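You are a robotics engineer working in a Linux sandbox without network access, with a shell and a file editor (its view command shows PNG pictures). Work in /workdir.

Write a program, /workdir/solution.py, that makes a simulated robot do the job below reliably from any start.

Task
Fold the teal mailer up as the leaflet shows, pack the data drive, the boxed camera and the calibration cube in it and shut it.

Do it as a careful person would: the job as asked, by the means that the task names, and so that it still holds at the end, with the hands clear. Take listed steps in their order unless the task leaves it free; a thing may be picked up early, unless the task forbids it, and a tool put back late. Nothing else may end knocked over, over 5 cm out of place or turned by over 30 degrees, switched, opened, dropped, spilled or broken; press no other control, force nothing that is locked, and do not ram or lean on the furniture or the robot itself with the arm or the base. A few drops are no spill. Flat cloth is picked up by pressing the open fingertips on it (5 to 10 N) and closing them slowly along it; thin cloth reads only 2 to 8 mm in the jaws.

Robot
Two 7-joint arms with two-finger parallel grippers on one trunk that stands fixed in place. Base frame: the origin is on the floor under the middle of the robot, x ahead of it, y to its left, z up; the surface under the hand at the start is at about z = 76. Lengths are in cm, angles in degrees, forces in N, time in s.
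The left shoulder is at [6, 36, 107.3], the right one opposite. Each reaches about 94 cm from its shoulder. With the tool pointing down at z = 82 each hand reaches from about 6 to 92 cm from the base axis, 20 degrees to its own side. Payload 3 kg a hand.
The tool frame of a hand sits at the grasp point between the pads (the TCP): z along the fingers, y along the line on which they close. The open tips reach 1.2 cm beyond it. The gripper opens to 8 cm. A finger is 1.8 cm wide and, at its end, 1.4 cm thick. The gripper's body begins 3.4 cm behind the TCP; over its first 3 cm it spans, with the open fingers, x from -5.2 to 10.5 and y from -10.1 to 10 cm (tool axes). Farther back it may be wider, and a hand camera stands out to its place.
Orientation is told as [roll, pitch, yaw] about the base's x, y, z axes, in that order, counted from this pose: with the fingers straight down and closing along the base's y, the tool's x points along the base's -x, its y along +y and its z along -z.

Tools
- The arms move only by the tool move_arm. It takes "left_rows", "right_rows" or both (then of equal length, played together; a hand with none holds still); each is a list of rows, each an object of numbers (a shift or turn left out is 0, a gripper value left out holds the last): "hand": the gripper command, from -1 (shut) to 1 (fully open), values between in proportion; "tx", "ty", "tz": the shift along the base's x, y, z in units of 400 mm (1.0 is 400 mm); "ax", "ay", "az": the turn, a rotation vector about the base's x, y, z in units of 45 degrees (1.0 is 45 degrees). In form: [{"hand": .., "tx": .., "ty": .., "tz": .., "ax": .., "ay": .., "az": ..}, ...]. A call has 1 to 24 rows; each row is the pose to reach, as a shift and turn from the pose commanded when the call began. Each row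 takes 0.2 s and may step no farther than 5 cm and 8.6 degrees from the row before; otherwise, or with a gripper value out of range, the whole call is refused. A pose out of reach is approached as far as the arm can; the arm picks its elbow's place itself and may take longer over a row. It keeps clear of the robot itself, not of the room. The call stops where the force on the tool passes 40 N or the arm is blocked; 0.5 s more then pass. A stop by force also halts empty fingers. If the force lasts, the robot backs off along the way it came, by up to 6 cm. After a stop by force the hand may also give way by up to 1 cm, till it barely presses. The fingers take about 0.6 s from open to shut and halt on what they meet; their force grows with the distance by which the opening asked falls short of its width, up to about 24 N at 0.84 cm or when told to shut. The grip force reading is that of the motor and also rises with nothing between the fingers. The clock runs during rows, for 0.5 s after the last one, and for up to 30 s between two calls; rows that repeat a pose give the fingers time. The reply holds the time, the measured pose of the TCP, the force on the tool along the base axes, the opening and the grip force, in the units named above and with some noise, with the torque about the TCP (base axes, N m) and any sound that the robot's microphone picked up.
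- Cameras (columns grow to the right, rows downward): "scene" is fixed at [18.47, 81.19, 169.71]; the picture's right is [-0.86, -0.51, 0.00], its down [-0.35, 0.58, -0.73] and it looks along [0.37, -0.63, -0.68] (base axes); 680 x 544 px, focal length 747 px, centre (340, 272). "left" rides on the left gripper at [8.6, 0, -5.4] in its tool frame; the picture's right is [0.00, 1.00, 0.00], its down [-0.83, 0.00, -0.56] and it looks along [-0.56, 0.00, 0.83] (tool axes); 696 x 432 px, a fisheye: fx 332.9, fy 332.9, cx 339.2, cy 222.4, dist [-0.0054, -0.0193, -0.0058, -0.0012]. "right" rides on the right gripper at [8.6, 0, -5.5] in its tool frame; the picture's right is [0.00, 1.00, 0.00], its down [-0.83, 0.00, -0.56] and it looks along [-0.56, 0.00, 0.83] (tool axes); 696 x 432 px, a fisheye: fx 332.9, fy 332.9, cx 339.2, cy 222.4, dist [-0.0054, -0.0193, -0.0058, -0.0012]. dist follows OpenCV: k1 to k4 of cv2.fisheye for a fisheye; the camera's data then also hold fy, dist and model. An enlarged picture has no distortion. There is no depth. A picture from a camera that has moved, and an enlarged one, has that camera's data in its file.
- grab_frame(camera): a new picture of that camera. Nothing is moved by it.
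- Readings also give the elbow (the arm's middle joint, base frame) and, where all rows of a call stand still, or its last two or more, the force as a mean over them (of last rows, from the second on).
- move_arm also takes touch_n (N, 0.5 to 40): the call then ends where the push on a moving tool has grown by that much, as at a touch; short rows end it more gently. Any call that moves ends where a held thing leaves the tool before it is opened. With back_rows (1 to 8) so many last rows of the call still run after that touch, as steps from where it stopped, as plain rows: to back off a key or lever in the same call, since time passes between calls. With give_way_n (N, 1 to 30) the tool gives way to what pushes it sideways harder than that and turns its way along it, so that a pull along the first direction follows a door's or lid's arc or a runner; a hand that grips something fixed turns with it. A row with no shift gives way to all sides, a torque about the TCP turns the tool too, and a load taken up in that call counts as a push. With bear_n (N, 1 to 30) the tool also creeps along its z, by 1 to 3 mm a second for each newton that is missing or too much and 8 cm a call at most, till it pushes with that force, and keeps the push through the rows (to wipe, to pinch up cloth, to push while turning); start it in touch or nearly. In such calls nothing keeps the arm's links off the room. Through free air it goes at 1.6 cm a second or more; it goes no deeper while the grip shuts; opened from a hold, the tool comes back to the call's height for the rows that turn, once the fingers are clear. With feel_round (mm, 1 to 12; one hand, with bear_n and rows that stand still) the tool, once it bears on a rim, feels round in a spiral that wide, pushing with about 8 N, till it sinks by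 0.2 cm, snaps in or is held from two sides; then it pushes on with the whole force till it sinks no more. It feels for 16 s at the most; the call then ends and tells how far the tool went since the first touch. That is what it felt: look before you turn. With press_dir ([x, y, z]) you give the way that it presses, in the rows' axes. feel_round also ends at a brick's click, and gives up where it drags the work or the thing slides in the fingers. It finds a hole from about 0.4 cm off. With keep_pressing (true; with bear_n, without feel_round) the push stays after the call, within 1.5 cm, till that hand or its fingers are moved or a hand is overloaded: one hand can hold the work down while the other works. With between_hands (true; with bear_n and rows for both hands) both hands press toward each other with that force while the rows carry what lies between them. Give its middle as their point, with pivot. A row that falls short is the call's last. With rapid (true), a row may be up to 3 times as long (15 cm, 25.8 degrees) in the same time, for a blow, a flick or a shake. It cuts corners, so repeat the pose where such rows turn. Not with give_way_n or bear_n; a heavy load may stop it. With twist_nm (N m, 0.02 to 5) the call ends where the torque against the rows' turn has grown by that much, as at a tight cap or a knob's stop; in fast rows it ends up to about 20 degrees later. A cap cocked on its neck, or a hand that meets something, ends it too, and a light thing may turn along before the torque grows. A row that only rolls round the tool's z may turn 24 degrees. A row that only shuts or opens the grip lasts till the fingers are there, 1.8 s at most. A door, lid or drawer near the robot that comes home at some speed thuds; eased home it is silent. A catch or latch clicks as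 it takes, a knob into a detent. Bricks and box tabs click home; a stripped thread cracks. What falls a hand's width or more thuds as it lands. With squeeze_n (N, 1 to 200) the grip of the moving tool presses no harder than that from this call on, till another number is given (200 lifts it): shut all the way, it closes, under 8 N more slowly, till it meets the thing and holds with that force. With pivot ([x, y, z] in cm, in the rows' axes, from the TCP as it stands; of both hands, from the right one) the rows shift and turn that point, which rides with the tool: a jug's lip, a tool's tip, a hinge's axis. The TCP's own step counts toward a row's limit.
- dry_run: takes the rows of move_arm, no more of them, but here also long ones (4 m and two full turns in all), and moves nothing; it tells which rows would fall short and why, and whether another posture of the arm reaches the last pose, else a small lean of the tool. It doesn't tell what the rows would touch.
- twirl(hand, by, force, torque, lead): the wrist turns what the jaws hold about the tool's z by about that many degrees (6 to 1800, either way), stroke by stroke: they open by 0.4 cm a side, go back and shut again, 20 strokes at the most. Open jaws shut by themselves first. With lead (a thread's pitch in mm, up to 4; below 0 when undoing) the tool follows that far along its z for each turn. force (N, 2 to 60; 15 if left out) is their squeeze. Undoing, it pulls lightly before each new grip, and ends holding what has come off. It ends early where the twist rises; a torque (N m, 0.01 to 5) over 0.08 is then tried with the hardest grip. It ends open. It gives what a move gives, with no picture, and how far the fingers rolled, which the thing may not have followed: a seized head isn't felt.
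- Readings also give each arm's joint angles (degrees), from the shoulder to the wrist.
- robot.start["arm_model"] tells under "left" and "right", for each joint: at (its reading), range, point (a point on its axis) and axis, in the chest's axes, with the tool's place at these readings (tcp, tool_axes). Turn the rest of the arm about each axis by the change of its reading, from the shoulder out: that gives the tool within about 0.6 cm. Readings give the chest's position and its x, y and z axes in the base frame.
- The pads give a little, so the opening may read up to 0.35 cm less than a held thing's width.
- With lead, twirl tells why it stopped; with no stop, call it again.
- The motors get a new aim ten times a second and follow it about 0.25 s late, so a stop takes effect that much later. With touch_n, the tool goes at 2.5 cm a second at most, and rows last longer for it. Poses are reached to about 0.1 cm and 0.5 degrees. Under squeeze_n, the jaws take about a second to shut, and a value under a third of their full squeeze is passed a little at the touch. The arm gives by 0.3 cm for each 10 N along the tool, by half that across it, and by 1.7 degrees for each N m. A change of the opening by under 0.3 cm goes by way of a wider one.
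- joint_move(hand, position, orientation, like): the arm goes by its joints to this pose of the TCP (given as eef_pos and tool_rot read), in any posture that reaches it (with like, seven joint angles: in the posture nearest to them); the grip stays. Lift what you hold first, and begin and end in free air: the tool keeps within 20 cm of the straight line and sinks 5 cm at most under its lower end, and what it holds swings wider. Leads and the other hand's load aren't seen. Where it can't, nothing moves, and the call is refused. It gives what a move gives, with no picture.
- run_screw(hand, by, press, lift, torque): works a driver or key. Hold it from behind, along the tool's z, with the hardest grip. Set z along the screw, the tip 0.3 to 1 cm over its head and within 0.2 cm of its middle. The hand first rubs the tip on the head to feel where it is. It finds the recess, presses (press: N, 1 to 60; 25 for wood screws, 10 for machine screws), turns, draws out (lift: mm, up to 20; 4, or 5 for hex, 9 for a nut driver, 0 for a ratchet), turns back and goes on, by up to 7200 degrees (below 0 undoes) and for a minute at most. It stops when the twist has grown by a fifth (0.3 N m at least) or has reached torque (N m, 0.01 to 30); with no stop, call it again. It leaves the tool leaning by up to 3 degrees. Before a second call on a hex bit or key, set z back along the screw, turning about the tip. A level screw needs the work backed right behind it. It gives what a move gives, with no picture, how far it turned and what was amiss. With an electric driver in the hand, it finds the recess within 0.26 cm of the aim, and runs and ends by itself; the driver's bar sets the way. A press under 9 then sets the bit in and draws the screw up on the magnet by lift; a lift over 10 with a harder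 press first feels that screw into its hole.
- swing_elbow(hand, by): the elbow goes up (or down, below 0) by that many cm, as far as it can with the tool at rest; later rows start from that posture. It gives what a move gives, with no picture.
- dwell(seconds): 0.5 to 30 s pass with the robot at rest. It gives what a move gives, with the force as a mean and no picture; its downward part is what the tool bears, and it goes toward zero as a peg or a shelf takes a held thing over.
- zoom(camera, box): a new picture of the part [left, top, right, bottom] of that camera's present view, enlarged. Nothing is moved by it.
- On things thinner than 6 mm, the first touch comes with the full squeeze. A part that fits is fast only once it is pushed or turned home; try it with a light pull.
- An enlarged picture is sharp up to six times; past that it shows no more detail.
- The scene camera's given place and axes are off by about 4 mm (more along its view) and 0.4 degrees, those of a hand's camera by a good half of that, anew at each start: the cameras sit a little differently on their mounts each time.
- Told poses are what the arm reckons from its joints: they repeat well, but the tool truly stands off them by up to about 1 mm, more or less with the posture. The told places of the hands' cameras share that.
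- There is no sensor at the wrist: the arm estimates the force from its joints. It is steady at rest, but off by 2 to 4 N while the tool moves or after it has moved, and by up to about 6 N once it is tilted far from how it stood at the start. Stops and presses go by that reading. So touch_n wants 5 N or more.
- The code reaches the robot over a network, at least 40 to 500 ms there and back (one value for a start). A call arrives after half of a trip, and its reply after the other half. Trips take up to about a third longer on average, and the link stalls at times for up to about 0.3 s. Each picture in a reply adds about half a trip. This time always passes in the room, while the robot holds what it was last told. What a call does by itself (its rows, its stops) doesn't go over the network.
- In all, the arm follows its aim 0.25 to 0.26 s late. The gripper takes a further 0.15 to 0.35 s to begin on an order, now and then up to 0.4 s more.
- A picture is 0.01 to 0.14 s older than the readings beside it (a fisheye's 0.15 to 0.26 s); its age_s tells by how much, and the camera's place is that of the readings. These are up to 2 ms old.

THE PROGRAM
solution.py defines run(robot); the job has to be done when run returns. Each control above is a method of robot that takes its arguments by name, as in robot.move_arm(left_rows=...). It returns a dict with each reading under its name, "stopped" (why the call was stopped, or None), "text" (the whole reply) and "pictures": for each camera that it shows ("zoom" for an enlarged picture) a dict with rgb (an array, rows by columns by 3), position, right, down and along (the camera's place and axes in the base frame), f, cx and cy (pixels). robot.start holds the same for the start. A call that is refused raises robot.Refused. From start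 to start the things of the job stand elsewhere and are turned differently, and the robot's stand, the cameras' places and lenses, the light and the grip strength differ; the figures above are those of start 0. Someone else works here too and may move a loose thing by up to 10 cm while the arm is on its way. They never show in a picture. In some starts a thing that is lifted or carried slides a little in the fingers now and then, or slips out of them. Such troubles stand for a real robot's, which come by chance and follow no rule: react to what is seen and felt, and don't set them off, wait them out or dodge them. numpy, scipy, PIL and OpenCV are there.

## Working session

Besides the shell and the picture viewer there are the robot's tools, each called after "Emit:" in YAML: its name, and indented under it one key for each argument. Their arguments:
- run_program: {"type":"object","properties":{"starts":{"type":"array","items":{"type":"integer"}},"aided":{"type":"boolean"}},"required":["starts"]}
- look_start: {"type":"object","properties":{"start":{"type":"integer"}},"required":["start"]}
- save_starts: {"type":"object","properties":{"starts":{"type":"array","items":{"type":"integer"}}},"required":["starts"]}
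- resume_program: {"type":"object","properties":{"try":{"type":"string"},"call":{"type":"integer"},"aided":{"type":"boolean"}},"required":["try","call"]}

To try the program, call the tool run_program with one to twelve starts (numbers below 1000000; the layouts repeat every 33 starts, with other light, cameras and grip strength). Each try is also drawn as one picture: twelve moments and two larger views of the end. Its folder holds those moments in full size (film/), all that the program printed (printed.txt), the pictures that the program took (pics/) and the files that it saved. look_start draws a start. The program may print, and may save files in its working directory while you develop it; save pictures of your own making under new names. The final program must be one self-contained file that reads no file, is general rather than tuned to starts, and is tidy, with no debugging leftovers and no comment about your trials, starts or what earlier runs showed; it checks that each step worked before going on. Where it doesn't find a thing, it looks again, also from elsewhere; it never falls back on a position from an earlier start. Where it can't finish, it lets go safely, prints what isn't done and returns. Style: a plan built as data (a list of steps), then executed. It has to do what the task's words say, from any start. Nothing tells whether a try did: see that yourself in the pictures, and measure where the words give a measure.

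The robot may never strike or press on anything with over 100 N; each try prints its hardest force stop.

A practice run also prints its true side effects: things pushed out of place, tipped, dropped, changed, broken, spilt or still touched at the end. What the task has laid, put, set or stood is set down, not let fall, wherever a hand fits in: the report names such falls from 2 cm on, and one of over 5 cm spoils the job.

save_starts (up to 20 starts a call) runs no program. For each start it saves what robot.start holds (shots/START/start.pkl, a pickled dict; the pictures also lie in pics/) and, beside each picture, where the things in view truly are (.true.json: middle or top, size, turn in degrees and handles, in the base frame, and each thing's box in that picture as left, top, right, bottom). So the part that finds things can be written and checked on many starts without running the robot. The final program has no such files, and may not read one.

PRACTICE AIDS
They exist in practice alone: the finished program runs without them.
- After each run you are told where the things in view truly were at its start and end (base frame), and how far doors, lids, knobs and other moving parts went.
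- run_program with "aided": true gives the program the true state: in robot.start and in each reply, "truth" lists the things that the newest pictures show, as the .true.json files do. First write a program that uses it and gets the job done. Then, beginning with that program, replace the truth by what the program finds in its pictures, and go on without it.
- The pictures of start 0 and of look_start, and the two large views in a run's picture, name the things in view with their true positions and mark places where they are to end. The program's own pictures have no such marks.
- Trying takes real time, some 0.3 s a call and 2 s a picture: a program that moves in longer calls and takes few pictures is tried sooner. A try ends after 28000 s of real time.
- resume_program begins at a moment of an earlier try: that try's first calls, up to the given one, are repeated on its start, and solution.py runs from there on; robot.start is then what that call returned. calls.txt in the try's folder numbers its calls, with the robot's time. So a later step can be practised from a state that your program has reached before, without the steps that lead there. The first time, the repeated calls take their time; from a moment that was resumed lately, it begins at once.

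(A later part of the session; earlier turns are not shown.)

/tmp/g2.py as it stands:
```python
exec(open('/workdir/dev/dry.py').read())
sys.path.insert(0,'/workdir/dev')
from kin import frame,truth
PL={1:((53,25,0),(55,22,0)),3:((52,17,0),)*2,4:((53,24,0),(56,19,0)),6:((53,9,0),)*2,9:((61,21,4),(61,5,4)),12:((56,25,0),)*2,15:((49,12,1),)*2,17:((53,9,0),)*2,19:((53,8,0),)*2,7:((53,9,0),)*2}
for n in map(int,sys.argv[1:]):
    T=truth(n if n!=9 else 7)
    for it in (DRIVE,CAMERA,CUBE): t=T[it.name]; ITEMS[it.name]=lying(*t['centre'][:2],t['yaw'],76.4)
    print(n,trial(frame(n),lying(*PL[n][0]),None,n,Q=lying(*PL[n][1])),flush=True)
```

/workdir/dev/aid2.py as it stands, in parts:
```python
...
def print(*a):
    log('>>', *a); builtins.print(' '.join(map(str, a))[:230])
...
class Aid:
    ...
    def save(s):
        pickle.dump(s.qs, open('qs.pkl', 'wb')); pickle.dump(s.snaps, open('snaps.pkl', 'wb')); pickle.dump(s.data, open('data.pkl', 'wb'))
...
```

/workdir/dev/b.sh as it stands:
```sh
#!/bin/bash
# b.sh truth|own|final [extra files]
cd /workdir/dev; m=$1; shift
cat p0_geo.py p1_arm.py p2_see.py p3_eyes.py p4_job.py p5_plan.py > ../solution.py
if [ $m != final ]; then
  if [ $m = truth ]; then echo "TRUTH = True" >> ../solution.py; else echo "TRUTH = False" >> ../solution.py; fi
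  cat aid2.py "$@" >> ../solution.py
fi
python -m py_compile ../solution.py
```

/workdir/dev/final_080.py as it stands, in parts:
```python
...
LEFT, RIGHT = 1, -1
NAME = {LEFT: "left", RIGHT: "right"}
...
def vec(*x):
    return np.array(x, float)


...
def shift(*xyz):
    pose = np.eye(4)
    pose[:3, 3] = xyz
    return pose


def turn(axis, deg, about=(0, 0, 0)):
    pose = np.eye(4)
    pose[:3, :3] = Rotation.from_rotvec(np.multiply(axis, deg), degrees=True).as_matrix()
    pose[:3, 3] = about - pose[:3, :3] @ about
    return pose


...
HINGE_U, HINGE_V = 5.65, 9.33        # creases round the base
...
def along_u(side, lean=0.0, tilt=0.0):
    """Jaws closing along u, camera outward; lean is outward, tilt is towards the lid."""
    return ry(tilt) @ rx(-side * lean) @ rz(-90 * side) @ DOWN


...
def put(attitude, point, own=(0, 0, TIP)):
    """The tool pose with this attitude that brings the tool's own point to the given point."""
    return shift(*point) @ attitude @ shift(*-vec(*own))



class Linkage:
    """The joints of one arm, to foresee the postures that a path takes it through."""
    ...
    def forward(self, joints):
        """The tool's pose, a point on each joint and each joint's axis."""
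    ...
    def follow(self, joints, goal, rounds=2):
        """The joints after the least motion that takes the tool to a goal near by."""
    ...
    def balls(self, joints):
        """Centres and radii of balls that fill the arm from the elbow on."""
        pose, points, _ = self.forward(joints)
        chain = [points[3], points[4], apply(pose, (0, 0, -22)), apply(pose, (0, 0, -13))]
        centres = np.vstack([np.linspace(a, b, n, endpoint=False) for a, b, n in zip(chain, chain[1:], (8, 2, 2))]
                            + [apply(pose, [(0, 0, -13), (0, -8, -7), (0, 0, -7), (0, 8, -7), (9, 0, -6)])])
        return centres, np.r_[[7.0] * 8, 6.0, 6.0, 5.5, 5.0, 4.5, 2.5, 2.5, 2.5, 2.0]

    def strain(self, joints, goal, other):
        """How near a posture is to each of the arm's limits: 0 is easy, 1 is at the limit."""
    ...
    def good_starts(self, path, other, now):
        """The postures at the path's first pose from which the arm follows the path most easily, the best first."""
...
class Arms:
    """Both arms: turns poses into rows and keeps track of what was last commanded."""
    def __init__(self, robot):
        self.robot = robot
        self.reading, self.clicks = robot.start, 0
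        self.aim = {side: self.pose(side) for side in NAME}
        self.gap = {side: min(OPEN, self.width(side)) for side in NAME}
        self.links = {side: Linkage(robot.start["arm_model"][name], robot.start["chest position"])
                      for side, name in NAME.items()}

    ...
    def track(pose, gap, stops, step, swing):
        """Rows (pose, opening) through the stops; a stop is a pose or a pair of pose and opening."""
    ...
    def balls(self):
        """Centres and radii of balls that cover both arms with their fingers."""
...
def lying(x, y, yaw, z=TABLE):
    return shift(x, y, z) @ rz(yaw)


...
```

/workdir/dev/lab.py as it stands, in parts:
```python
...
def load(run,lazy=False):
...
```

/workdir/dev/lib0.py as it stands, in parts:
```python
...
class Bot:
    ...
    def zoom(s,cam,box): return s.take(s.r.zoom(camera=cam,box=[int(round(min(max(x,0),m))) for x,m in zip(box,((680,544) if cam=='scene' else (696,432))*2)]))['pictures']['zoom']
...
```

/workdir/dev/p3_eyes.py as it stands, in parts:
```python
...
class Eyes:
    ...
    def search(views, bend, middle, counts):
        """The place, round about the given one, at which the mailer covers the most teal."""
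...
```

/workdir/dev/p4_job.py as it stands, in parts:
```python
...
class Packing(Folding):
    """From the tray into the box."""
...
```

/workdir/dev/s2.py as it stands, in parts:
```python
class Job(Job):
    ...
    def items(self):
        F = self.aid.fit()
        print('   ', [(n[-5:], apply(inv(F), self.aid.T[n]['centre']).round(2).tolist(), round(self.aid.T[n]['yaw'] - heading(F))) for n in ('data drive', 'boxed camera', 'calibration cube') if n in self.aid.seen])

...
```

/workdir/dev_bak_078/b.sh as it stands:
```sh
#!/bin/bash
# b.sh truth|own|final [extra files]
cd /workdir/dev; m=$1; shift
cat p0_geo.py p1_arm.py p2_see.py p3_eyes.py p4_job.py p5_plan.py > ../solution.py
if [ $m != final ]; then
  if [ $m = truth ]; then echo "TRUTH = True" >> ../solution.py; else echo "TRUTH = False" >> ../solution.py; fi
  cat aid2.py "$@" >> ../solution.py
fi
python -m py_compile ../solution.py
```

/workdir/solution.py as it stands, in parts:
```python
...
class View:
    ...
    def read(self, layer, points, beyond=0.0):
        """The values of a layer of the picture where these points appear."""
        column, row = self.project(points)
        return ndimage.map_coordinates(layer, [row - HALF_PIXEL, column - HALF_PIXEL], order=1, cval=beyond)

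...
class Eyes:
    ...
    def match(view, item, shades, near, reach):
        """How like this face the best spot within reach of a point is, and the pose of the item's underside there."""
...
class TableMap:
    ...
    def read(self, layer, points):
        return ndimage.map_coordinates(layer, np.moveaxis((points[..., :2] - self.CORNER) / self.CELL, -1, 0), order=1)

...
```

```bash
cd /workdir/dev; python chk.py 082; sed -n '/^    def side_wall/,/^class Packing/p' p4_job.py; grep -n "stop\|block" /workdir/runs/082_start232/calls.txt | head -5; sed -n 165,172p /workdir/runs/082_start232/calls.txt
```

```text
    def side_wall(self, s):
        """Rolls the box to get under a side wall, folds that up and over the ears, and pushes its tabs home."""
        if self.holder:
            self.unhold()
            self.look()
        grip = put(along_u(-s, 10, -1.5), (-HINGE_U - 0.1, -s * 6.4, 3.3))
        leaning = put(along_u(-s, 10, -18), (-HINGE_U - 0.1, -s * 6.4, 3.6))        # clear of the upright lid
        over_grip = shift(-0.5, 0, 9) @ leaning
        gap, roll, attitude = 5.2, 20, along_v(s, 0, -5)

        def rolled(angle):
            return turn((s, 0, 0), angle, vec(0, -s * (HINGE_V + 0.15), 0))

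        def up(angle, tip=0.0):
            lean = np.interp(angle + tip, (20, 50, 80), (25, 20, 0))
            lag = np.interp(angle + tip, (20, 60, 76), (1.0, 1.1, 1.9))
            edge = (0, s * (HINGE_V + 12 * cos(angle) + 0.15 * sin(angle)), 0.15 + 12 * sin(angle))
            return put(along_v(s, lean, -5), apply(rolled(tip), edge), (0, -s * (gap / 2 + FINGER), TIP - lag))

        def over(angle):
            r = np.interp(angle, (0, 70, 90), (4.3, 5.2, 6.0))
            point = (0, s * (HINGE_V - r * sin(angle) + 0.15 * cos(angle)), 5.95 + r * cos(angle) + 0.15 * sin(angle))
            return put(attitude, point, (0, -s * (gap / 2 + FINGER), TIP))

        def down(angle):
            r = np.interp(angle, (0, 45, 65, 90), (3.95, 4.3, 4.6, 3.2))
            v = 8.66 - r * cos(angle) - 0.15 * sin(angle)
            opening = 9.48 + 0.3 * cos(angle) - v
            point = (0, s * v, 5.95 - r * sin(angle) + 0.15 * cos(angle))
            return put(attitude, point, (0, -s * opening / 2, TIP)), opening

        def astride(angle, lean=40, opening=OPEN):
            point = (0, s * (HINGE_V + 4.3 * cos(angle) + 0.15 * sin(angle)), 0.15 + 4.3 * sin(angle))
            return put(along_v(s, lean, -5), point, (0, s * opening / 2, TIP)), opening

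        wait = put(along_v(s, 20), (0, s * 28, 14))
        self.clicks_before.setdefault(s, self.arms.clicks)
        self.prepare(-s, self.aside(-s), over_grip, leaning, grip, rolled(roll) @ grip)
        self.go_both({-s: [self.aside(-s), (over_grip, 4.0)], s: [self.aside(s)]})
        self.glance(-s)
        self.go(-s, leaning, grip)
        self.pinch(-s)
        self.prepare(s, wait, up(0, roll), up(55), up(90), over(45), over(90), down(90))
        self.go(s, (wait, gap))
        if self.doubled(s):
            self.go(s, (shift(0, 0, 6) @ down(90)[0], 2.5), down(90)[0])
        elif self.bend["outer", s] > 35 and self.attempt:
            first = self.bend["outer", s] - 10
            self.go(s, (astride(first)[0] @ shift(0, 0, -7), OPEN), *map(astride, (first, *sweep(first, 90, 4))))
            self.go(s, *[astride(90, 40, opening) for opening in sweep(OPEN, 4.8, 0.5)],
                    *[astride(90, lean, 4.8) for lean in sweep(40, 0, 5)], *map(down, sweep(20, 90, 4)))
        else:
            self.go(-s, *[rolled(angle) @ grip for angle in sweep(0, roll, 4)])
            self.go(s, shift(0, s * 2, -0.5) @ up(0, roll), shift(0, s * 0.5, 0) @ up(0, roll), step=2)
            parts = sweep(0, 1, 0.06)
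            self.go_both({s: [up(55 * k, roll * (1 - k)) for k in parts],
                          -s: [rolled(roll * (1 - k)) @ grip for k in parts]})
            self.go(s, *[up(angle) for angle in sweep(55, 90, 5)])
            self.go(s, *[over(angle) for angle in sweep(0, 90, 6)])
            self.go(s, *[down(angle) for angle in sweep(0, 90, 4)])
        self.latch(s)
        self.arms.jaws(-s, 4)
        self.arms.rise(-s, 8)
        self.go_both({side: [self.aside(side)] for side in NAME})
        self.bend = bent_to(self.bend, ("outer", s), 90)
        self.bend.update({"front": 88, "back": 86, ("front ear", s): 90, ("back ear", s): 90})

    def latch(self, side):
        """Squeezes the double wall and strokes it downward till its tabs click into the base."""
        arms, pinched = self.arms, self.arms.aim[side]
        for _ in range(3):
            for stop in (pinched, (pinched, 0.0), (pinched, 0.85)):
                arms.play({side: [stop]})
            arms.play({side: [shift(0, 0, TABLE + 2.9 - pinched[2, 3]) @ pinched]}, step=0.2)
            arms.play({side: [arms.aim[side]] * 8}, bear_n=20)
            arms.play({side: [(arms.aim[side], 3.0)]})
            arms.rise(side, 2)
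            if self.clicked(side):
                break
        arms.move(side, shift(0, 0, 5) @ pinched)

    def clicked(self, side):
        return self.arms.clicks >= self.clicks_before.get(side, math.inf) + 2

    def doubled(self, side):
        """Whether this side wall was last seen upright, with its inner half down."""
        return self.bend["outer", side] > 82


OVER_WALL = 7.2         # the height of an item's underside as it crosses the wall
LOOKOUTS = [(60, -22), (50, -30), (72, -12), (52, 4), (74, -34), (42, -12)]


class Packing(Folding):
165 404.8 s move_arm
166 408.0 s move_arm
167 410.4 s move_arm
168 410.6 s grab_frame
169 411.0 s grab_frame
170 417.3 s move_arm
171 418.4 s move_arm
172 418.7 s grab_frame
```

View /tmp/m.png

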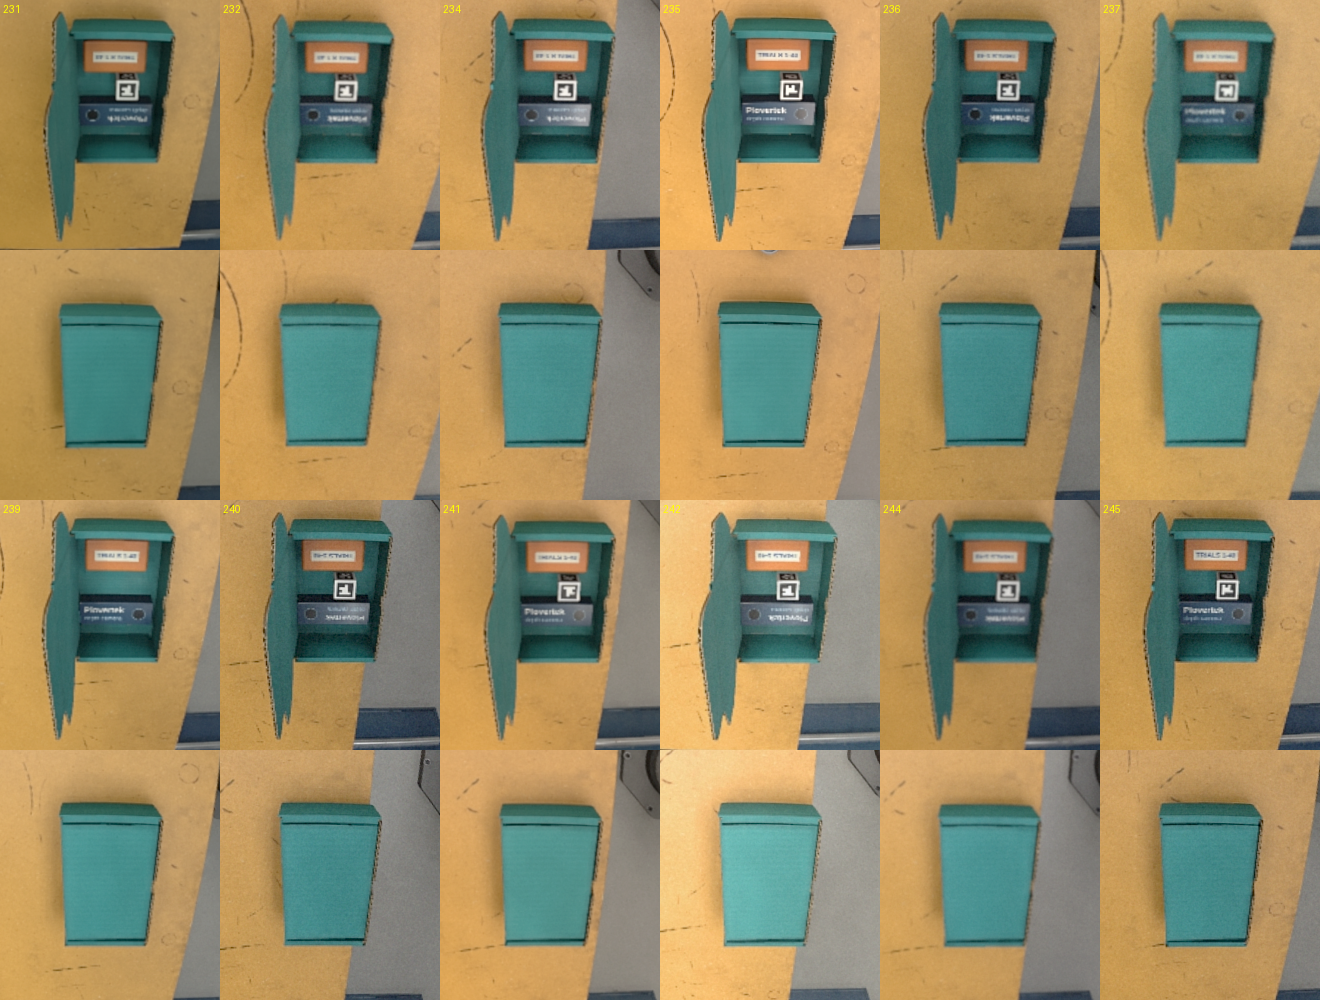

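```bash
cd /workdir/runs/082_start239; ls pics | grep png | tail -16 | tr '\n' ' '; python - <<'E'
import glob,json
from PIL import Image, ImageDraw
P=sorted(glob.glob('pics/*.png'))[-15:]
S=Image.new('RGB',(5*278,3*173))
for i,p in enumerate(P):
    t=Image.open(p).convert('RGB').resize((278,173)); ImageDraw.Draw(t).text((3,3),p[5:],fill='yellow'); S.paste(t,(278*(i%5),173*(i//5)))
S.save('/tmp/m.png')
E
```

```text
307_right.png 311_right.png 314_left.png 316_right.png 323_left.png 324_right.png 329_right.png 342_left.png 344_right.png 348_left.png 361_left.png 362_right.png 365_left.png 380_right.png 394_left.png 395_right.png 
```

View /tmp/m.png

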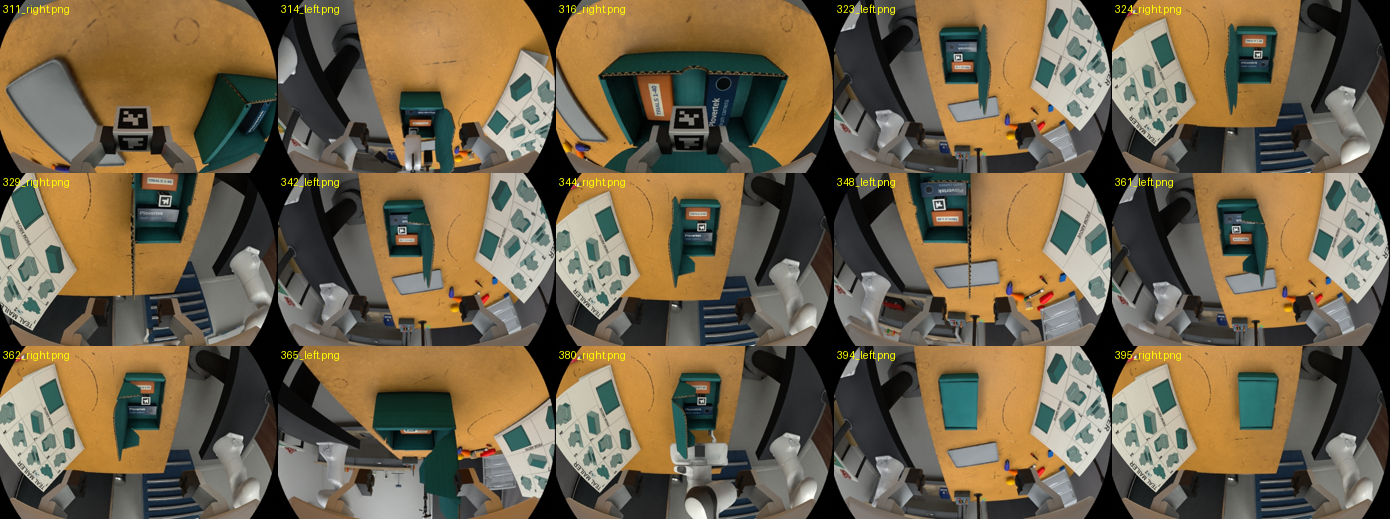

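```bash
cd /workdir/dev; cat > x_stop.py <<'E'
def stop(self, *a): raise ValueError('end of test')
Packing.pack = stop
E
./b.sh own x_stop.py; sed -n 1,74p p1_arm.py
```

```text
class Linkage:
    """The joints of one arm, to foresee the postures that a path takes it through."""

    SEEDS = [(*upper, wrist) for wrist in (-130, -20, 80) for upper in (
        (45, 25, -25, 120, 35, 40), (20, 20, 0, 120, 0, 45), (-5, 30, 30, 120, -20, 45),
        (-25, 45, 55, 120, -45, 45), (-40, 70, 75, 115, -70, 60))]

    def __init__(self, model, chest):
        self.chest = vec(*chest)
        self.axes = np.array([a / np.linalg.norm(a) for a in np.array(model["axis"])])
        self.points, self.at = np.array(model["point"]), np.array(model["at"])
        self.low, self.high = np.array(model["range"]).T
        self.tool = shift(*model["tcp"])
        self.tool[:3, :3] = np.transpose(model["tool_axes"])
        self.shoulder = self.chest + self.points[0]
        self.span = sum(np.linalg.norm(self.points[b] - self.points[a]) for a, b in ((0, 3), (3, 4)))
        self.wrist = apply(inv(self.tool), self.points[4])

    def spare(self, pose):
        """How much farther the arm could stretch with the tool in this pose."""
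        x, y, z = (self.shoulder - pose[:3, 3]) @ pose[:3, :3]
        return self.span - math.hypot(math.hypot(x, y) - math.hypot(*self.wrist[:2]), z - self.wrist[2])

    def within_reach(self, pose):
        """This pose, drawn level towards the shoulder if it is too far out."""
        while self.spare(pose) < 3:
            pose = shift(*unit(self.shoulder - pose[:3, 3])[:2], 0) @ pose
        return pose

    def forward(self, joints):
        """The tool's pose, a point on each joint and each joint's axis."""
        pose, points, axes = shift(*self.chest), [], []
        for axis, point, angle in zip(self.axes, self.points, np.radians(joints - self.at)):
            points.append(pose[:3, :3] @ point + pose[:3, 3])
            axes.append(pose[:3, :3] @ axis)
            pose[:3, :3] = pose[:3, :3] @ cv2.Rodrigues(axis * angle)[0]
            pose[:3, 3] = points[-1] - pose[:3, :3] @ point
        return pose @ self.tool, np.array(points), np.array(axes)

    def follow(self, joints, goal, rounds=2):
        """The joints after the least motion that takes the tool to a goal near by."""
        for _ in range(rounds):
            pose, points, axes = self.forward(joints)
            rates = np.vstack([np.cross(axes, pose[:3, 3] - points).T / 100, axes.T])
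            miss = np.r_[(goal - pose)[:3, 3] / 100, cv2.Rodrigues(goal[:3, :3] @ pose[:3, :3].T)[0].ravel()]
            change = np.degrees(rates.T @ np.linalg.solve(rates @ rates.T + 1e-4 * np.eye(6), miss))
            joints = np.clip(joints + change * min(1, 20 / (abs(change).max() + 1e-9)), self.low, self.high)
        return joints

    def balls(self, joints):
        """Centres and radii of balls that fill the arm from the elbow on."""
        pose, points, _ = self.forward(joints)
        chain = [points[3], points[4], apply(pose, (0, 0, -22)), apply(pose, (0, 0, -13))]
        centres = np.vstack([np.linspace(a, b, n, endpoint=False) for a, b, n in zip(chain, chain[1:], (8, 2, 2))]
                            + [apply(pose, [(0, 0, -13), (0, -8, -7), (0, 0, -7), (0, 8, -7), (9, 0, -6)])])
        return centres, np.r_[[7.0] * 8, 6.0, 6.0, 5.5, 5.0, 4.5, 2.5, 2.5, 2.5, 2.0]

    def strain(self, joints, goal, other):
        """How near a posture is to each of the arm's limits: 0 is easy, 1 is at the limit."""
        pose, points, _ = self.forward(joints)
        centres, radii = self.balls(joints)
        apart = np.linalg.norm(centres[:, None] - other[0], axis=2) - radii[:, None] - other[1]
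        return np.maximum(0, vec(
            np.linalg.norm((goal - pose)[:3, 3]) * 4,
            1 - min((joints - self.low).min(), (self.high - joints).min()) / 20,
            1 - joints[5] / 25,
            1 - apart[:13].min() / 12,
            1 - (np.hypot(*points[3][:2]) - 20) / 15,
            1 - (centres[:12, 2] - radii[:12] - TABLE).min() / 6))

    def good_starts(self, path, other, now):
        """The postures at the path's first pose from which the arm follows the path most easily, the best first."""
```

Emit:
run_program:
  starts: [232,242]
  aided: true

```text
start 232: the program ran to its end; ended at 558 s after 251 calls; force stops 0; side effects: none; picture: runs/083_start232/film.png
truly, at the start (base frame, cm): teal mailer middle [46.5, 27.2, 76.1], turned -121.0 degrees; data drive middle [60.1, -10.7, 77.3], turned -10.0 degrees; teal mailer inside top [46.8, 27.0, 76.3], turned -121.0 degrees; boxed camera middle [60.8, -3.2, 77.7], turned -3.0 degrees; calibration cube middle [59.4, -17.7, 77.8], turned 6.0 degrees; post tray middle [60.1, -10.7, 76.6], turned -6.0 degrees; teal mailer left wall top middle [54.4, 40.5, 76.1], turned to 0.0 degrees (shut 90.0, open 0.0); teal mailer left inner wall middle [56.0, 43.3, 76.1], turned to 0.0 degrees (shut 90.0, open 0.0); teal mailer left outer wall middle [52.7, 37.7, 76.1], turned to -0.0 degrees (shut 90.0, open 0.0); teal mailer left back ear middle [59.6, 32.8, 76.1], turned to 0.0 degrees (shut 90.0, open 0.0); teal mailer left front ear middle [45.1, 41.4, 76.1], turned to -0.0 degrees (shut 90.0, open 0.0); teal mailer left lid wing middle [66.4, 27.4, 76.1], turned to 0.0 degrees (shut 90.0, open 0.0); toy eggplant middle [72.2, -19.7, 77.6], turned -81.0 degrees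; teal mailer back wall middle [53.9, 22.8, 76.1], turned to -0.0 degrees (shut 90.0, open 0.0); teal mailer front wall middle [39.2, 31.6, 76.1], turned to 0.0 degrees (shut 90.0, open 0.0); teal mailer lid middle [61.1, 18.6, 76.1], turned to -0.0 degrees (shut 90.0, open 0.0)
truly, at the end (base frame, cm): teal mailer middle [53.0, 21.1, 76.1], turned -90.0 degrees; data drive middle [60.1, -10.7, 77.3], turned -10.0 degrees; teal mailer inside top [53.4, 21.1, 76.3], turned -90.0 degrees; boxed camera middle [60.8, -3.2, 77.7], turned -3.0 degrees; calibration cube middle [59.4, -17.7, 77.8], turned 6.0 degrees; teal mailer tuck flap middle [59.7, 21.1, 95.4], turned to 0.8 degrees (shut 90.0, open 0.0); teal mailer left lid wing middle [59.3, 31.4, 87.5], turned to 0.5 degrees (shut 90.0, open 0.0); teal mailer right lid wing middle [59.4, 10.8, 87.5], turned to 0.0 degrees (shut 90.0, open 0.0); teal mailer lid middle [59.4, 21.1, 87.4], turned to 1.1 degrees (shut 90.0, open 0.0); teal mailer left wall top middle [53.0, 30.1, 82.0], turned to 82.7 degrees (shut 90.0, open 0.0); teal mailer right wall top middle [53.0, 12.0, 82.0], turned to 82.3 degrees (shut 90.0, open 0.0); teal mailer left back ear middle [56.3, 30.1, 79.1], turned to 89.5 degrees (shut 90.0, open 0.0); teal mailer right back ear middle [56.4, 12.1, 79.1], turned to 89.5 degrees (shut 90.0, open 0.0); teal mailer left inner wall middle [53.0, 29.7, 79.2], turned to 96.5 degrees (shut 90.0, open 0.0); teal mailer right inner wall middle [53.0, 12.4, 79.2], turned to 96.9 degrees (shut 90.0, open 0.0); teal mailer left outer wall middle [53.0, 30.4, 79.1], turned to 89.5 degrees (shut 90.0, open 0.0)
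truly, parts that move: teal mailer left wall top turns from 90 (shut) to 0 (open) degrees: 0 at the start, -0.4 to 82.7 on the way, 82.7 at the end; teal mailer left inner wall turns from 90 (shut) to 0 (open) degrees: 0 at the start, 0 to 109.3 on the way, 96.5 at the end; teal mailer left outer wall turns from 90 (shut) to 0 (open) degrees: -0 at the start, -0 to 90.6 on the way, 89.5 at the end; teal mailer left back ear turns from 90 (shut) to 0 (open) degrees: 0 at the start, -12.1 to 160 on the way, 89.5 at the end; teal mailer left front ear turns from 90 (shut) to 0 (open) degrees: -0 at the start, -22.6 to 160.9 on the way, 89.5 at the end; teal mailer left lid wing turns from 90 (shut) to 0 (open) degrees: 0 at the start, 0 to 0.6 on the way, 0.5 at the end; teal mailer back wall turns from 90 (shut) to 0 (open) degrees: -0 at the start, -0 to 147.1 on the way, 85.8 at the end; teal mailer front wall turns from 90 (shut) to 0 (open) degrees: 0 at the start, 0 to 146.3 on the way, 88.9 at the end
fold the right side wall over and lock it: stopped in row 1 (left hand): the arm was blocked (arm near the robot's body); the commanded pose is now the measured one
fold the right side wall over and lock it: stopped in row 2 (left hand): the arm was blocked (arm near the robot's body); the commanded pose is now the measured one
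pack the data drive: end of test
Not done: pack the data drive; pack the boxed camera; pack the calibration cube; fold the left wing in; fold the right wing in; bend the tuck; shut the lid with the tuck inside

start 242: the program ran to its end; ended at 477 s after 226 calls; force stops 0; side effects: none; picture: runs/083_start242/film.png
truly, at the start (base frame, cm): teal mailer middle [58.1, 19.7, 76.1], turned -86.0 degrees; data drive middle [64.3, -22.1, 77.3], turned -19.0 degrees; teal mailer inside top [58.5, 19.8, 76.3], turned -86.0 degrees; boxed camera middle [66.2, -14.9, 77.7], turned -12.0 degrees; calibration cube middle [62.5, -28.9, 77.8], turned -3.0 degrees; teal mailer back wall middle [66.7, 20.3, 76.1], turned to -0.0 degrees (shut 90.0, open 0.0); post tray middle [64.3, -22.1, 76.6], turned -15.0 degrees; teal mailer left back ear middle [65.7, 31.7, 76.1], turned to 0.0 degrees (shut 90.0, open 0.0); teal mailer lid middle [75.0, 20.9, 76.1], turned to -0.0 degrees (shut 90.0, open 0.0); teal mailer right back ear middle [67.3, 8.8, 76.1], turned to 0.0 degrees (shut 90.0, open 0.0); teal mailer left outer wall middle [57.3, 32.0, 76.1], turned to -0.0 degrees (shut 90.0, open 0.0); teal mailer left lid wing middle [74.4, 31.2, 76.1], turned to 0.0 degrees (shut 90.0, open 0.0); teal mailer right outer wall middle [58.9, 7.5, 76.1], turned to -0.0 degrees (shut 90.0, open 0.0); teal mailer front wall middle [49.6, 19.2, 76.1], turned to -0.0 degrees (shut 90.0, open 0.0); teal mailer left wall top middle [57.1, 35.2, 76.1], turned to 0.0 degrees (shut 90.0, open 0.0); teal mailer right lid wing middle [75.8, 10.6, 76.1], turned to 0.0 degrees (shut 90.0, open 0.0)
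truly, at the end (base frame, cm): teal mailer middle [54.9, 18.0, 76.1], turned -90.0 degrees; data drive middle [64.3, -22.1, 77.3], turned -19.0 degrees; teal mailer inside top [55.3, 18.0, 76.3], turned -90.0 degrees; boxed camera middle [66.2, -14.9, 77.7], turned -12.0 degrees; calibration cube middle [62.5, -28.9, 77.8], turned -3.0 degrees; teal mailer tuck flap middle [61.8, 18.0, 95.4], turned to 0.8 degrees (shut 90.0, open 0.0); teal mailer left lid wing middle [61.3, 28.3, 87.5], turned to 0.6 degrees (shut 90.0, open 0.0); teal mailer right lid wing middle [61.4, 7.7, 87.5], turned to 0.0 degrees (shut 90.0, open 0.0); teal mailer lid middle [61.3, 18.0, 87.4], turned to 0.5 degrees (shut 90.0, open 0.0); teal mailer left wall top middle [54.9, 27.0, 82.0], turned to 81.5 degrees (shut 90.0, open 0.0); teal mailer right wall top middle [54.9, 8.9, 82.0], turned to 83.1 degrees (shut 90.0, open 0.0); teal mailer left back ear middle [58.2, 27.0, 79.1], turned to 89.5 degrees (shut 90.0, open 0.0); teal mailer left inner wall middle [54.9, 26.6, 79.2], turned to 97.7 degrees (shut 90.0, open 0.0); teal mailer right back ear middle [58.3, 9.0, 79.1], turned to 89.5 degrees (shut 90.0, open 0.0); teal mailer right inner wall middle [54.9, 9.3, 79.2], turned to 96.2 degrees (shut 90.0, open 0.0); teal mailer left outer wall middle [54.9, 27.3, 79.1], turned to 89.6 degrees (shut 90.0, open 0.0)
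truly, parts that move: teal mailer back wall turns from 90 (shut) to 0 (open) degrees: -0 at the start, -0 to 148 on the way, 85.9 at the end; teal mailer left back ear turns from 90 (shut) to 0 (open) degrees: 0 at the start, -13.1 to 158.8 on the way, 89.5 at the end; teal mailer lid turns from 90 (shut) to 0 (open) degrees: -0 at the start, -0.3 to 14 on the way, 0.5 at the end; teal mailer right back ear turns from 90 (shut) to 0 (open) degrees: 0 at the start, -27.8 to 154 on the way, 89.5 at the end; teal mailer left outer wall turns from 90 (shut) to 0 (open) degrees: -0 at the start, -0.3 to 90.5 on the way, 89.6 at the end; teal mailer left lid wing turns from 90 (shut) to 0 (open) degrees: 0 at the start, 0 to 0.7 on the way, 0.6 at the end; teal mailer right outer wall turns from 90 (shut) to 0 (open) degrees: -0 at the start, -0 to 90.5 on the way, 89.5 at the end; teal mailer front wall turns from 90 (shut) to 0 (open) degrees: -0 at the start, -0.7 to 144.4 on the way, 88.9 at the end
pack the data drive: end of test
Not done: pack the data drive; pack the boxed camera; pack the calibration cube; fold the left wing in; fold the right wing in; bend the tuck; shut the lid with the tuck inside
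```

```bash
cd /workdir/dev; cp final_080.py ../solution.py; awk '/===== fold the right side wall/,/===== set the box/' /workdir/runs/083_start232/log.txt | sed 's/| F.*| d/| d/; s/F\[[^]]*\]//g' | cut -c1-170 | grep -B5 -A1 "STOP stopped in row [12] (left" | head -16; python - <<'E'
import pickle,numpy as np
np.set_printoptions(precision=0,suppress=True)
Q=pickle.load(open('/workdir/runs/083_start232/qs.pkl','rb'))
import re
L=open('/workdir/runs/083_start232/log.txt').read().split('\n')
i=[k for k,l in enumerate(L) if 'fold the right side wall' in l][0]
n0=int(re.match(r'#(\d+)',L[i+1])[1])
last=None
for n,l,r,_ in Q:
    if n0-2<=n<n0+52 and (last is None or abs(l-last).max()>6): print(n,l); last=l
E
```

```text
===== fold the right side wall over and lock it
#169 419s side_wall L[-6.6 6.6 13.7]  g3.94 q6:6 R[ 0.5 -27.1 23.2]  g7.96 q6:73 | d-0.06,0.04,0.0
#170 420s side_wall L[-6.6 6.6 13.7]  g3.94 q6:6 | d-0.06,0.04,0.0
#172 422s side_wall L[-6.6 6.5 13.4]  g3.94 q6:4 | d-0.06,0.04,0.0 STOP stopped in row 1 (left hand): the arm was blocked (arm near the robot's body); the commanded pose 
>> fold the right side wall over and lock it: stopped in row 1 (left hand): the arm was blocked (arm near the robot's body); the commanded pose is now the measured one
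--
#178 429s let_go R[ 0.5 -28.4 30.1]  g7.96 q6:80 | d-0.06,0.03,-0.0
#179 432s look L[3 11.5 37.9]  g7.95 q6:74 R[ 3 -11.6 37.9]  g7.96 q6:86 | d-0.02,0.08,-0.3
#182 436s side_wall joint L[3 11.5 37.8]  g7.95 q6:88 | d-0.00,0.07,-0.3
#183 440s side_wall L[-6.7 6.6 13.7]  g3.94 q6:6 R[ 0.6 -27.2 23.2]  g7.96 q6:72 | d-0.04,0.02,0.0
#184 441s side_wall L[-6.6 6.6 13.7]  g3.94 q6:6 | d-0.04,0.02,0.0
#186 443s side_wall L[-6.6 6.5 13 ]  g3.94 q6:3 | d-0.04,0.02,0.0 STOP stopped in row 2 (left hand): the arm was blocked (arm near the robot's body); the commanded pose i
>> fold the right side wall over and lock it: stopped in row 2 (left hand): the arm was blocked (arm near the robot's body); the commanded pose is now the measured one
169 [-122.   19.  115.  169.  -60.    6.  -41.]
174 [-133.   46.  126.  173.  -55.   30.  -48.]
175 [-132.   62.  139.  166.  -41.   53.  -52.]
179 [-112.   38.  125.  129.  -24.   74.  -65.]
182 [-93.  62. 119. 126. -44.  88. -48.]
183 [-122.   19.  115.  169.  -60.    6.  -41.]
188 [-133.   46.  125.  173.  -56.   30.  -48.]
189 [-132.   62.  139.  166.  -41.   53.  -52.]
193 [-111.   39.  125.  128.  -25.   75.  -65.]
196 [-93.  62. 119. 126. -44.  88. -48.]
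197 [-123.   19.  116.  169.  -59.    5.  -42.]
200 [-33.  12.  43. 162.  13.   6. -95.]
203 [ -73.   26.   70.  161.   27.   12. -122.]
205 [-31.  12.  42. 162.  15.   7. -96.]
```

```bash
cd /workdir/dev; cat g2.py | cut -c1-200 | head -50; sed -n '/^    def hold_box/,/^    def tuck(self/p' p4_job.py; grep -n "def along_u" -A8 p0_geo.py
```

```text
exec(open('/workdir/dev/dry.py').read())
import glob
from multiprocessing import Pool
def one(n):
    run=sorted(glob.glob(f'/workdir/runs/06[0-3]_start{n}'))[-1]
    S=pickle.load(open(run+'/states.pkl','rb')); st=[v for k,v in S.items() if 'break' in k][0]
    M=TableMap.__new__(TableMap); M.__dict__.update(st['map']); F=st['aid'][2]; t=time.time(); P=M.best_place(F,BLANK); t=time.time()-t; Q=M.best_place(P,BOX)
    off=inv(Q)@P
    if not(np.linalg.norm(off[:2,3])>3.5 or abs(heading(off))>7): Q=P
    T={}
    for f in glob.glob(f'/workdir/shots/{n}/pics/*.true.json'): T.update({t['name']:t for t in json.load(open(f))['things']})
    for it in (DRIVE,CAMERA,CUBE): x=T[it.name]; LAY[it.name]=lying(*x['centre'][:2],x['yaw'],76.4)
    f=lambda P:'(%.0f,%.0f,%.0f)'%(*P[:2,3],heading(P))
    return f'{n} {f(F)}{f(P)}{f(Q)} {t:.1f}s'+trial(F,P,ONLY,n,THR,Q=Q),mapim(M,[(F,(0,255,0)),(P,(0,255,255))])
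def mapim(M,frames=(),pts=None):
    im=np.dstack([np.clip(M.room*25,0,255),np.clip(M.inward*60,0,120),(M.room==0)*200]).astype(np.uint8); im=cv2.resize(im,None,fx=1.2,fy=1.2)
    for F,col in frames:
        for _,_,_,o in PANELS.values():
            c=(apply(F,[(*p,0) for p in o])[:,:2]-M.CORNER)/M.CELL*1.2; cv2.polylines(im,[c[:,::-1].astype(np.int32)],True,col,1)
    return im[::-1,::-1][10:-10,:290].copy()
ONLY=None; THR=0.55
if __name__=='__main__':
    N=list(map(int,sys.argv[1:])) or range(19); ims=[]
    with Pool(2) as p:
        for s,im in p.imap(one,N): print(s,flush=True); ims.append(im)
    while len(ims)%5: ims.append(ims[0]*0)
    cv2.imwrite('/tmp/m.png',np.vstack([np.hstack(ims[i:i+5]) for i in range(0,len(ims),5)]))
    def hold_box(self, s):
        """Has this hand bear down on the side wall on its side."""
        if self.holder != s:
            self.unhold()
            spot = put(along_u(s, 40), (0, s * 9.5, 6.15))
            way = [self.aside(s), (shift(0, s * 6, 6) @ spot, 7.0)]
            self.prepare(s, *way, spot)
            self.go(s, *way)
            self.glance(s)
            self.go(s, shift(0, 0, 0.9) @ spot)
            self.touch_down(s, 2.1)
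            self.holder = s
            self.arms.bear(s, 22)

    def tuck(self):
159:def along_u(side, lean=0.0, tilt=0.0):
160-    """Jaws closing along u, camera outward; lean is outward, tilt is towards the lid."""
161-    return ry(tilt) @ rx(-side * lean) @ rz(-90 * side) @ DOWN
162-
163-
164-def along_v(side, lean=0.0, tilt=0.0, yaw=0.0):
165-    """Jaws closing along v, camera towards the robot unless turned by yaw."""
166-    return ry(tilt) @ rx(-side * lean) @ rz(yaw) @ DOWN
167-
```

```bash
cd /workdir/dev; python - <<'E'
import pickle,numpy as np,glob,re
np.set_printoptions(precision=0,suppress=True)
for run in sorted(glob.glob('/workdir/runs/07[4-8]*')+glob.glob('/workdir/runs/083*')):
    try: Q={q[0]:q for q in pickle.load(open(run+'/qs.pkl','rb'))}; T=open(run+'/log.txt').read()
    except Exception: continue
    if '===== fold the right side wall' not in T: continue
    a=T.index('===== fold the right side wall'); L=T[a:].split('\n')[1:]; L=L[:[k for k,l in enumerate(L) if l.startswith('----')][0]+1]
    ns=[int(re.match(r'#(\d+)',l)[1]) for l in L if l.startswith('#')]
    q=min((Q[n][1] for n in ns if n in Q),key=lambda q:q[5])
    allq=np.array([v[1] for v in Q.values()]); k=allq[:,5].argmin()
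    print(run[-13:],re.search(r'at (\[.*?\])',L[-1])[1],q,'overall min q6',allq[k,5].round(),'max q4',allq[:,3].max().round())
E
```

```text
s/074_start22 [52.5 26.3] [-106.   69.   89.  159.  -92.   51.  -36.] overall min q6 11.0 max q4 168.0
s/074_start26 [53.5  9.3] [-75.  81.  70. 142. -86.  43. -32.] overall min q6 31.0 max q4 152.0
s/074_start27 [51.6  9.1] [-77.  82.  70. 145. -89.  44. -30.] overall min q6 31.0 max q4 154.0
s/074_start59 [53.5  9.2] [-74.  80.  70. 142. -85.  43. -32.] overall min q6 31.0 max q4 152.0Traceback (most recent call last):
  File "<stdin>", line 7, in <module>
IndexError: list index out of range
```

```bash
cd /workdir/dev; cat > k3.py <<'E'
import pickle,sys,glob
exec(open('/workdir/dev/final_080.py').read() if len(sys.argv)<2 else open(sys.argv[1]).read())
np.set_printoptions(precision=2,suppress=True,linewidth=170)
S=pickle.load(open(glob.glob('/workdir/shots/1/start.pkl')[0],'rb'))
L={s:Linkage(S['arm_model'][n],S['chest position']) for s,n in NAME.items()}
Q={q[0]:q for q in pickle.load(open('/workdir/runs/083_start232/qs.pkl','rb'))}
link=L[LEFT]; print(link.low,link.high)
F=lying(53,21.1,0); s=RIGHT
def path(F,tilt):
    grip = put(along_u(-s, 10, -1.5), (-HINGE_U - 0.1, -s * 6.4, 3.3)); leaning = put(along_u(-s, 10, tilt), (-HINGE_U - 0.1, -s * 6.4, 3.6))
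    aside=put(along_u(1,10),(-2,27,22))
    return [F@p for p in (aside,shift(-0.5,0,9)@leaning,leaning,grip,turn((s, 0, 0), 20, vec(0, -s * (HINGE_V + 0.15), 0))@grip)]
now=Q[179][1]; start=link.forward(now)[0]; other=L[RIGHT].balls(Q[179][2])
for tilt in (-18,-8):
    P=[start]+[p for p,_ in Arms.track(start,0,path(F,tilt),6,12)]
    print('tilt',tilt,'chosen',[q.round() for q in link.good_starts(P,other,now)]); seen=[]
    for seed in [now]+link.SEEDS:
        q=link.follow(vec(*seed),P[0],16)
        if any(abs(q-k).max()<8 for k in seen): continue
        seen.append(q); q0=q; w=0; el=99
        for p in P: q=link.follow(q,p); w=np.maximum(w,link.strain(q,p,other)); el=min(el,np.hypot(*link.forward(q)[1][3][:2]))
        if (w**2).sum()<2.5: print(q0.round(),'->',q.round(),w,round((w**2).sum(),2),round(el))
for n in (169,172,179,182,200): print(n,link.forward(Q[n][1])[1][[3,4]].round().ravel())
E
OMP_NUM_THREADS=1 python k3.py
```

```text
[-164.  -99. -164.    6. -164.  -33. -209.] [164.  99. 164. 174. 164. 179. 119.]
tilt -18 chosen [array([-92.,  62., 119., 126., -45.,  89., -48.]), array([-102.,   48.,  121.,  128.,  -33.,   80.,  -57.])]
[-102.   48.  121.  128.  -33.   80.  -57.] -> [-84.  57.  65. 148. -58.  27. -60.] [0.24 0.15 0.16 0.   0.   0.  ] 0.11 58
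[-92.  62. 119. 126. -45.  89. -48.] -> [-94.  82.  71. 146. -79.  49. -49.] [0.07 0.14 0.   0.   0.   0.  ] 0.03 63
tilt -8 chosen [array([-102.,   48.,  121.,  128.,  -33.,   80.,  -57.]), array([-92.,  62., 119., 126., -45.,  89., -48.])]
[-112.   38.  125.  129.  -24.   74.  -65.] -> [-77.  44.  63. 151. -34.  18. -76.] [0.99 0.16 0.81 0.   0.   0.  ] 1.67 49
[ 11. -20.  -8. 130.   6.  70. -90.] -> [   8.   13.   -3.  147.   66.   34. -146.] [0.26 0.24 0.65 0.   0.   0.  ] 0.55 37
[ -32.  -23.   29.  129.   20.   73. -101.] -> [ -46.   19.   48.  150.   47.   22. -134.] [0.18 0.19 0.95 0.   0.34 0.  ] 1.09 30
[-102.   48.  121.  128.  -33.   80.  -57.] -> [-86.  60.  66. 148. -61.  30. -58.] [0.06 0.   0.   0.   0.   0.  ] 0.0 58
[-92.  62. 119. 126. -45.  89. -48.] -> [-94.  81.  71. 146. -79.  49. -49.] [0.03 0.12 0.   0.   0.   0.  ] 0.01 63
[-23. -21.  21. 129.  16.  72. -99.] -> [ -30.   16.   33.  149.   56.   26. -140.] [0.14 0.2  0.91 0.   0.21 0.  ] 0.94 32
169 [  9.  46. 138.  30.  38. 106.]
172 [  9.  45. 138.  30.  38. 106.]
179 [  6.  53. 135.  43.  39. 134.]
182 [ 12.  62. 126.  44.  41. 134.]
200 [ 19.  38. 137.  33.  31. 101.]
```

```bash
cd /workdir/runs; awk '/===== fold the left side wall/,/===== fold the right side/' 083_start242/log.txt | sed 's/| F.*| d/| d/; s/q6:[0-9]*//g; s/side_wall//' | cut -c1-135 | head -24; sed -n 128,175p 082_start242/calls.txt | awk '{printf "%s:%s:%s ", $1, $2, substr($4,1,2)}'
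```

```text
===== fold the left side wall over and lock it
#147 337s unhold R[ 0 -18.4  2.6] F[-1 1 0] g7.99  | d-0.09,-0.18,0.4
#148 338s unhold R[-0 -18.4  8.7] F[-0 1 -1] g7.99  | d-0.09,-0.18,0.4
#149 340s unhold R[-2 -27.1 23.2] F[-0 2 -0] g7.99  | d-0.07,-0.19,0.3
#150 342s unhold R[ 3 -11.5 37.9] F[-0 1 -1] g7.99  | d-0.09,-0.16,0.1
#153 347s  L[-1.9 27.2 23.2] F[1 0 -1] g7.97  R[-6.7 -6.5 13.9] F[-2 0 -1] g4.01  | d-0.00,-0.08,0.3
#154 349s  R[-6.6 -6.6 13.7] F[-0 1 -0] g4.01  | d-0.00,-0.08,0.3
#156 351s  R[-5.8 -6.6 4.6] F[-2 1 -1] g4.01  | d-0.00,-0.08,0.3
#157 352s  R[-5.8 -6.5 4.6] F[-2 2 -1] g0.26  | d-0.02,-0.13,-0.0
#158 355s  L[0.1 28.5 15.1] F[2 1 -0] g5.18  | d-0.02,-0.13,-0.0
#159 357s  R[-5.8 -8.3 5.3] F[-1 2 1] g0.26  | d0.04,-0.84,0.1 tilt20
#160 359s  L[0.1 23.7 9.2] F[2 0 -1] g5.18  | d0.04,-0.84,0.1 tilt19
#161 362s  L[0.1 20.3 9 ] F[0 2 0] g5.16  R[-5.8 -6.6 4.6] F[-0 -1 1] g0.26  | d0.09,-0.24,-0.1
#162 364s  L[0.1 13.5 11.5] F[1 1 0] g5.16  cl8.4 | d-0.01,-0.22,-0.3
#163 368s  L[-0  7.4 7.3] F[1 1 1] g5.16  cl3.1 | d-0.01,-0.19,-0.2
#164 373s  L[-0.1 9  3.8] F[1 -3 -3] g1.01  cl4.1 | d-0.06,-0.04,0.1 tilt1
#165 374s latch L[-0.1 9  3.8] F[1 -4 -3] g1.01  cl4.2 | d-0.06,-0.04,0.1 tilt1
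#166 376s latch L[-0.1 8.9 3.9] F[0 -3 -3] g0.91  cl4.1 | d-0.06,-0.04,0.1 tilt1
#167 376s latch L[-0.1 8.9 3.9] F[-0 -3 -3] g0.91  cl4.1 | d-0.06,-0.04,0.1 tilt1
#168 379s latch L[0 8.9 3.3] F[-2 -1 10] g0.96  cl4.2 | d-0.04,-0.12,0.1 heard: click, click
#169 381s latch L[0.1 8.9 2.8] F[-3 -0 21] g0.94  cl4.1 | d-0.04,-0.12,0.1
#170 383s latch L[0.1 8.9 2.8] F[0 -1 2] g3.05  cl4.1 | d-0.04,-0.14,0.1
#171 384s latch L[0 9 4.1] F[2 1 -1] g3.05  cl4.1 | d-0.04,-0.17,0.1
#172 385s latch L[0 9 4.1] F[1 0 -1] g3.05  cl4.1 | d-0.04,-0.17,0.1
128:276.2:jo 129:278.9:mo 130:284.4:mo 131:287.4:mo 132:293.0:dw 133:298.2:mo 134:300.3:mo 135:300.4:gr 136:306.0:mo 137:311.4:mo 138:314.5:mo 139:320.1:dw 140:325.1:mo 141:327.2:mo 142:327.3:gr 143:333.7:mo 144:335.5:mo 145:335.6:gr 146:337.4:mo 147:338.4:mo 148:339.9:mo 149:342.1:mo 150:342.2:gr 151:342.3:gr 152:347.8:mo 153:349.6:mo 154:349.7:gr 155:351.6:mo 156:352.8:mo 157:356.1:mo 158:357.7:mo 159:359.2:mo 160:363.2:mo 161:365.4:mo 162:368.9:mo 163:374.2:mo 164:375.6:mo 165:377.0:mo 166:378.4:mo 167:379.9:mo 168:380.9:mo 169:382.3:mo 170:383.9:mo 171:387.2:mo 172:387.3:gr 173:387.4:gr 174:392.6:mo 175:393.6:mo 
```

```bash
cd /workdir; cat > solution.py <<'E'
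def run(robot):
    print(robot.start["text"][:900].replace("\n", " | "))
    robot.zoom(camera="scene", box=[220, 150, 500, 374])
    robot.grab_frame(camera="left"); robot.grab_frame(camera="right")
E
```

```text
(no output)
```

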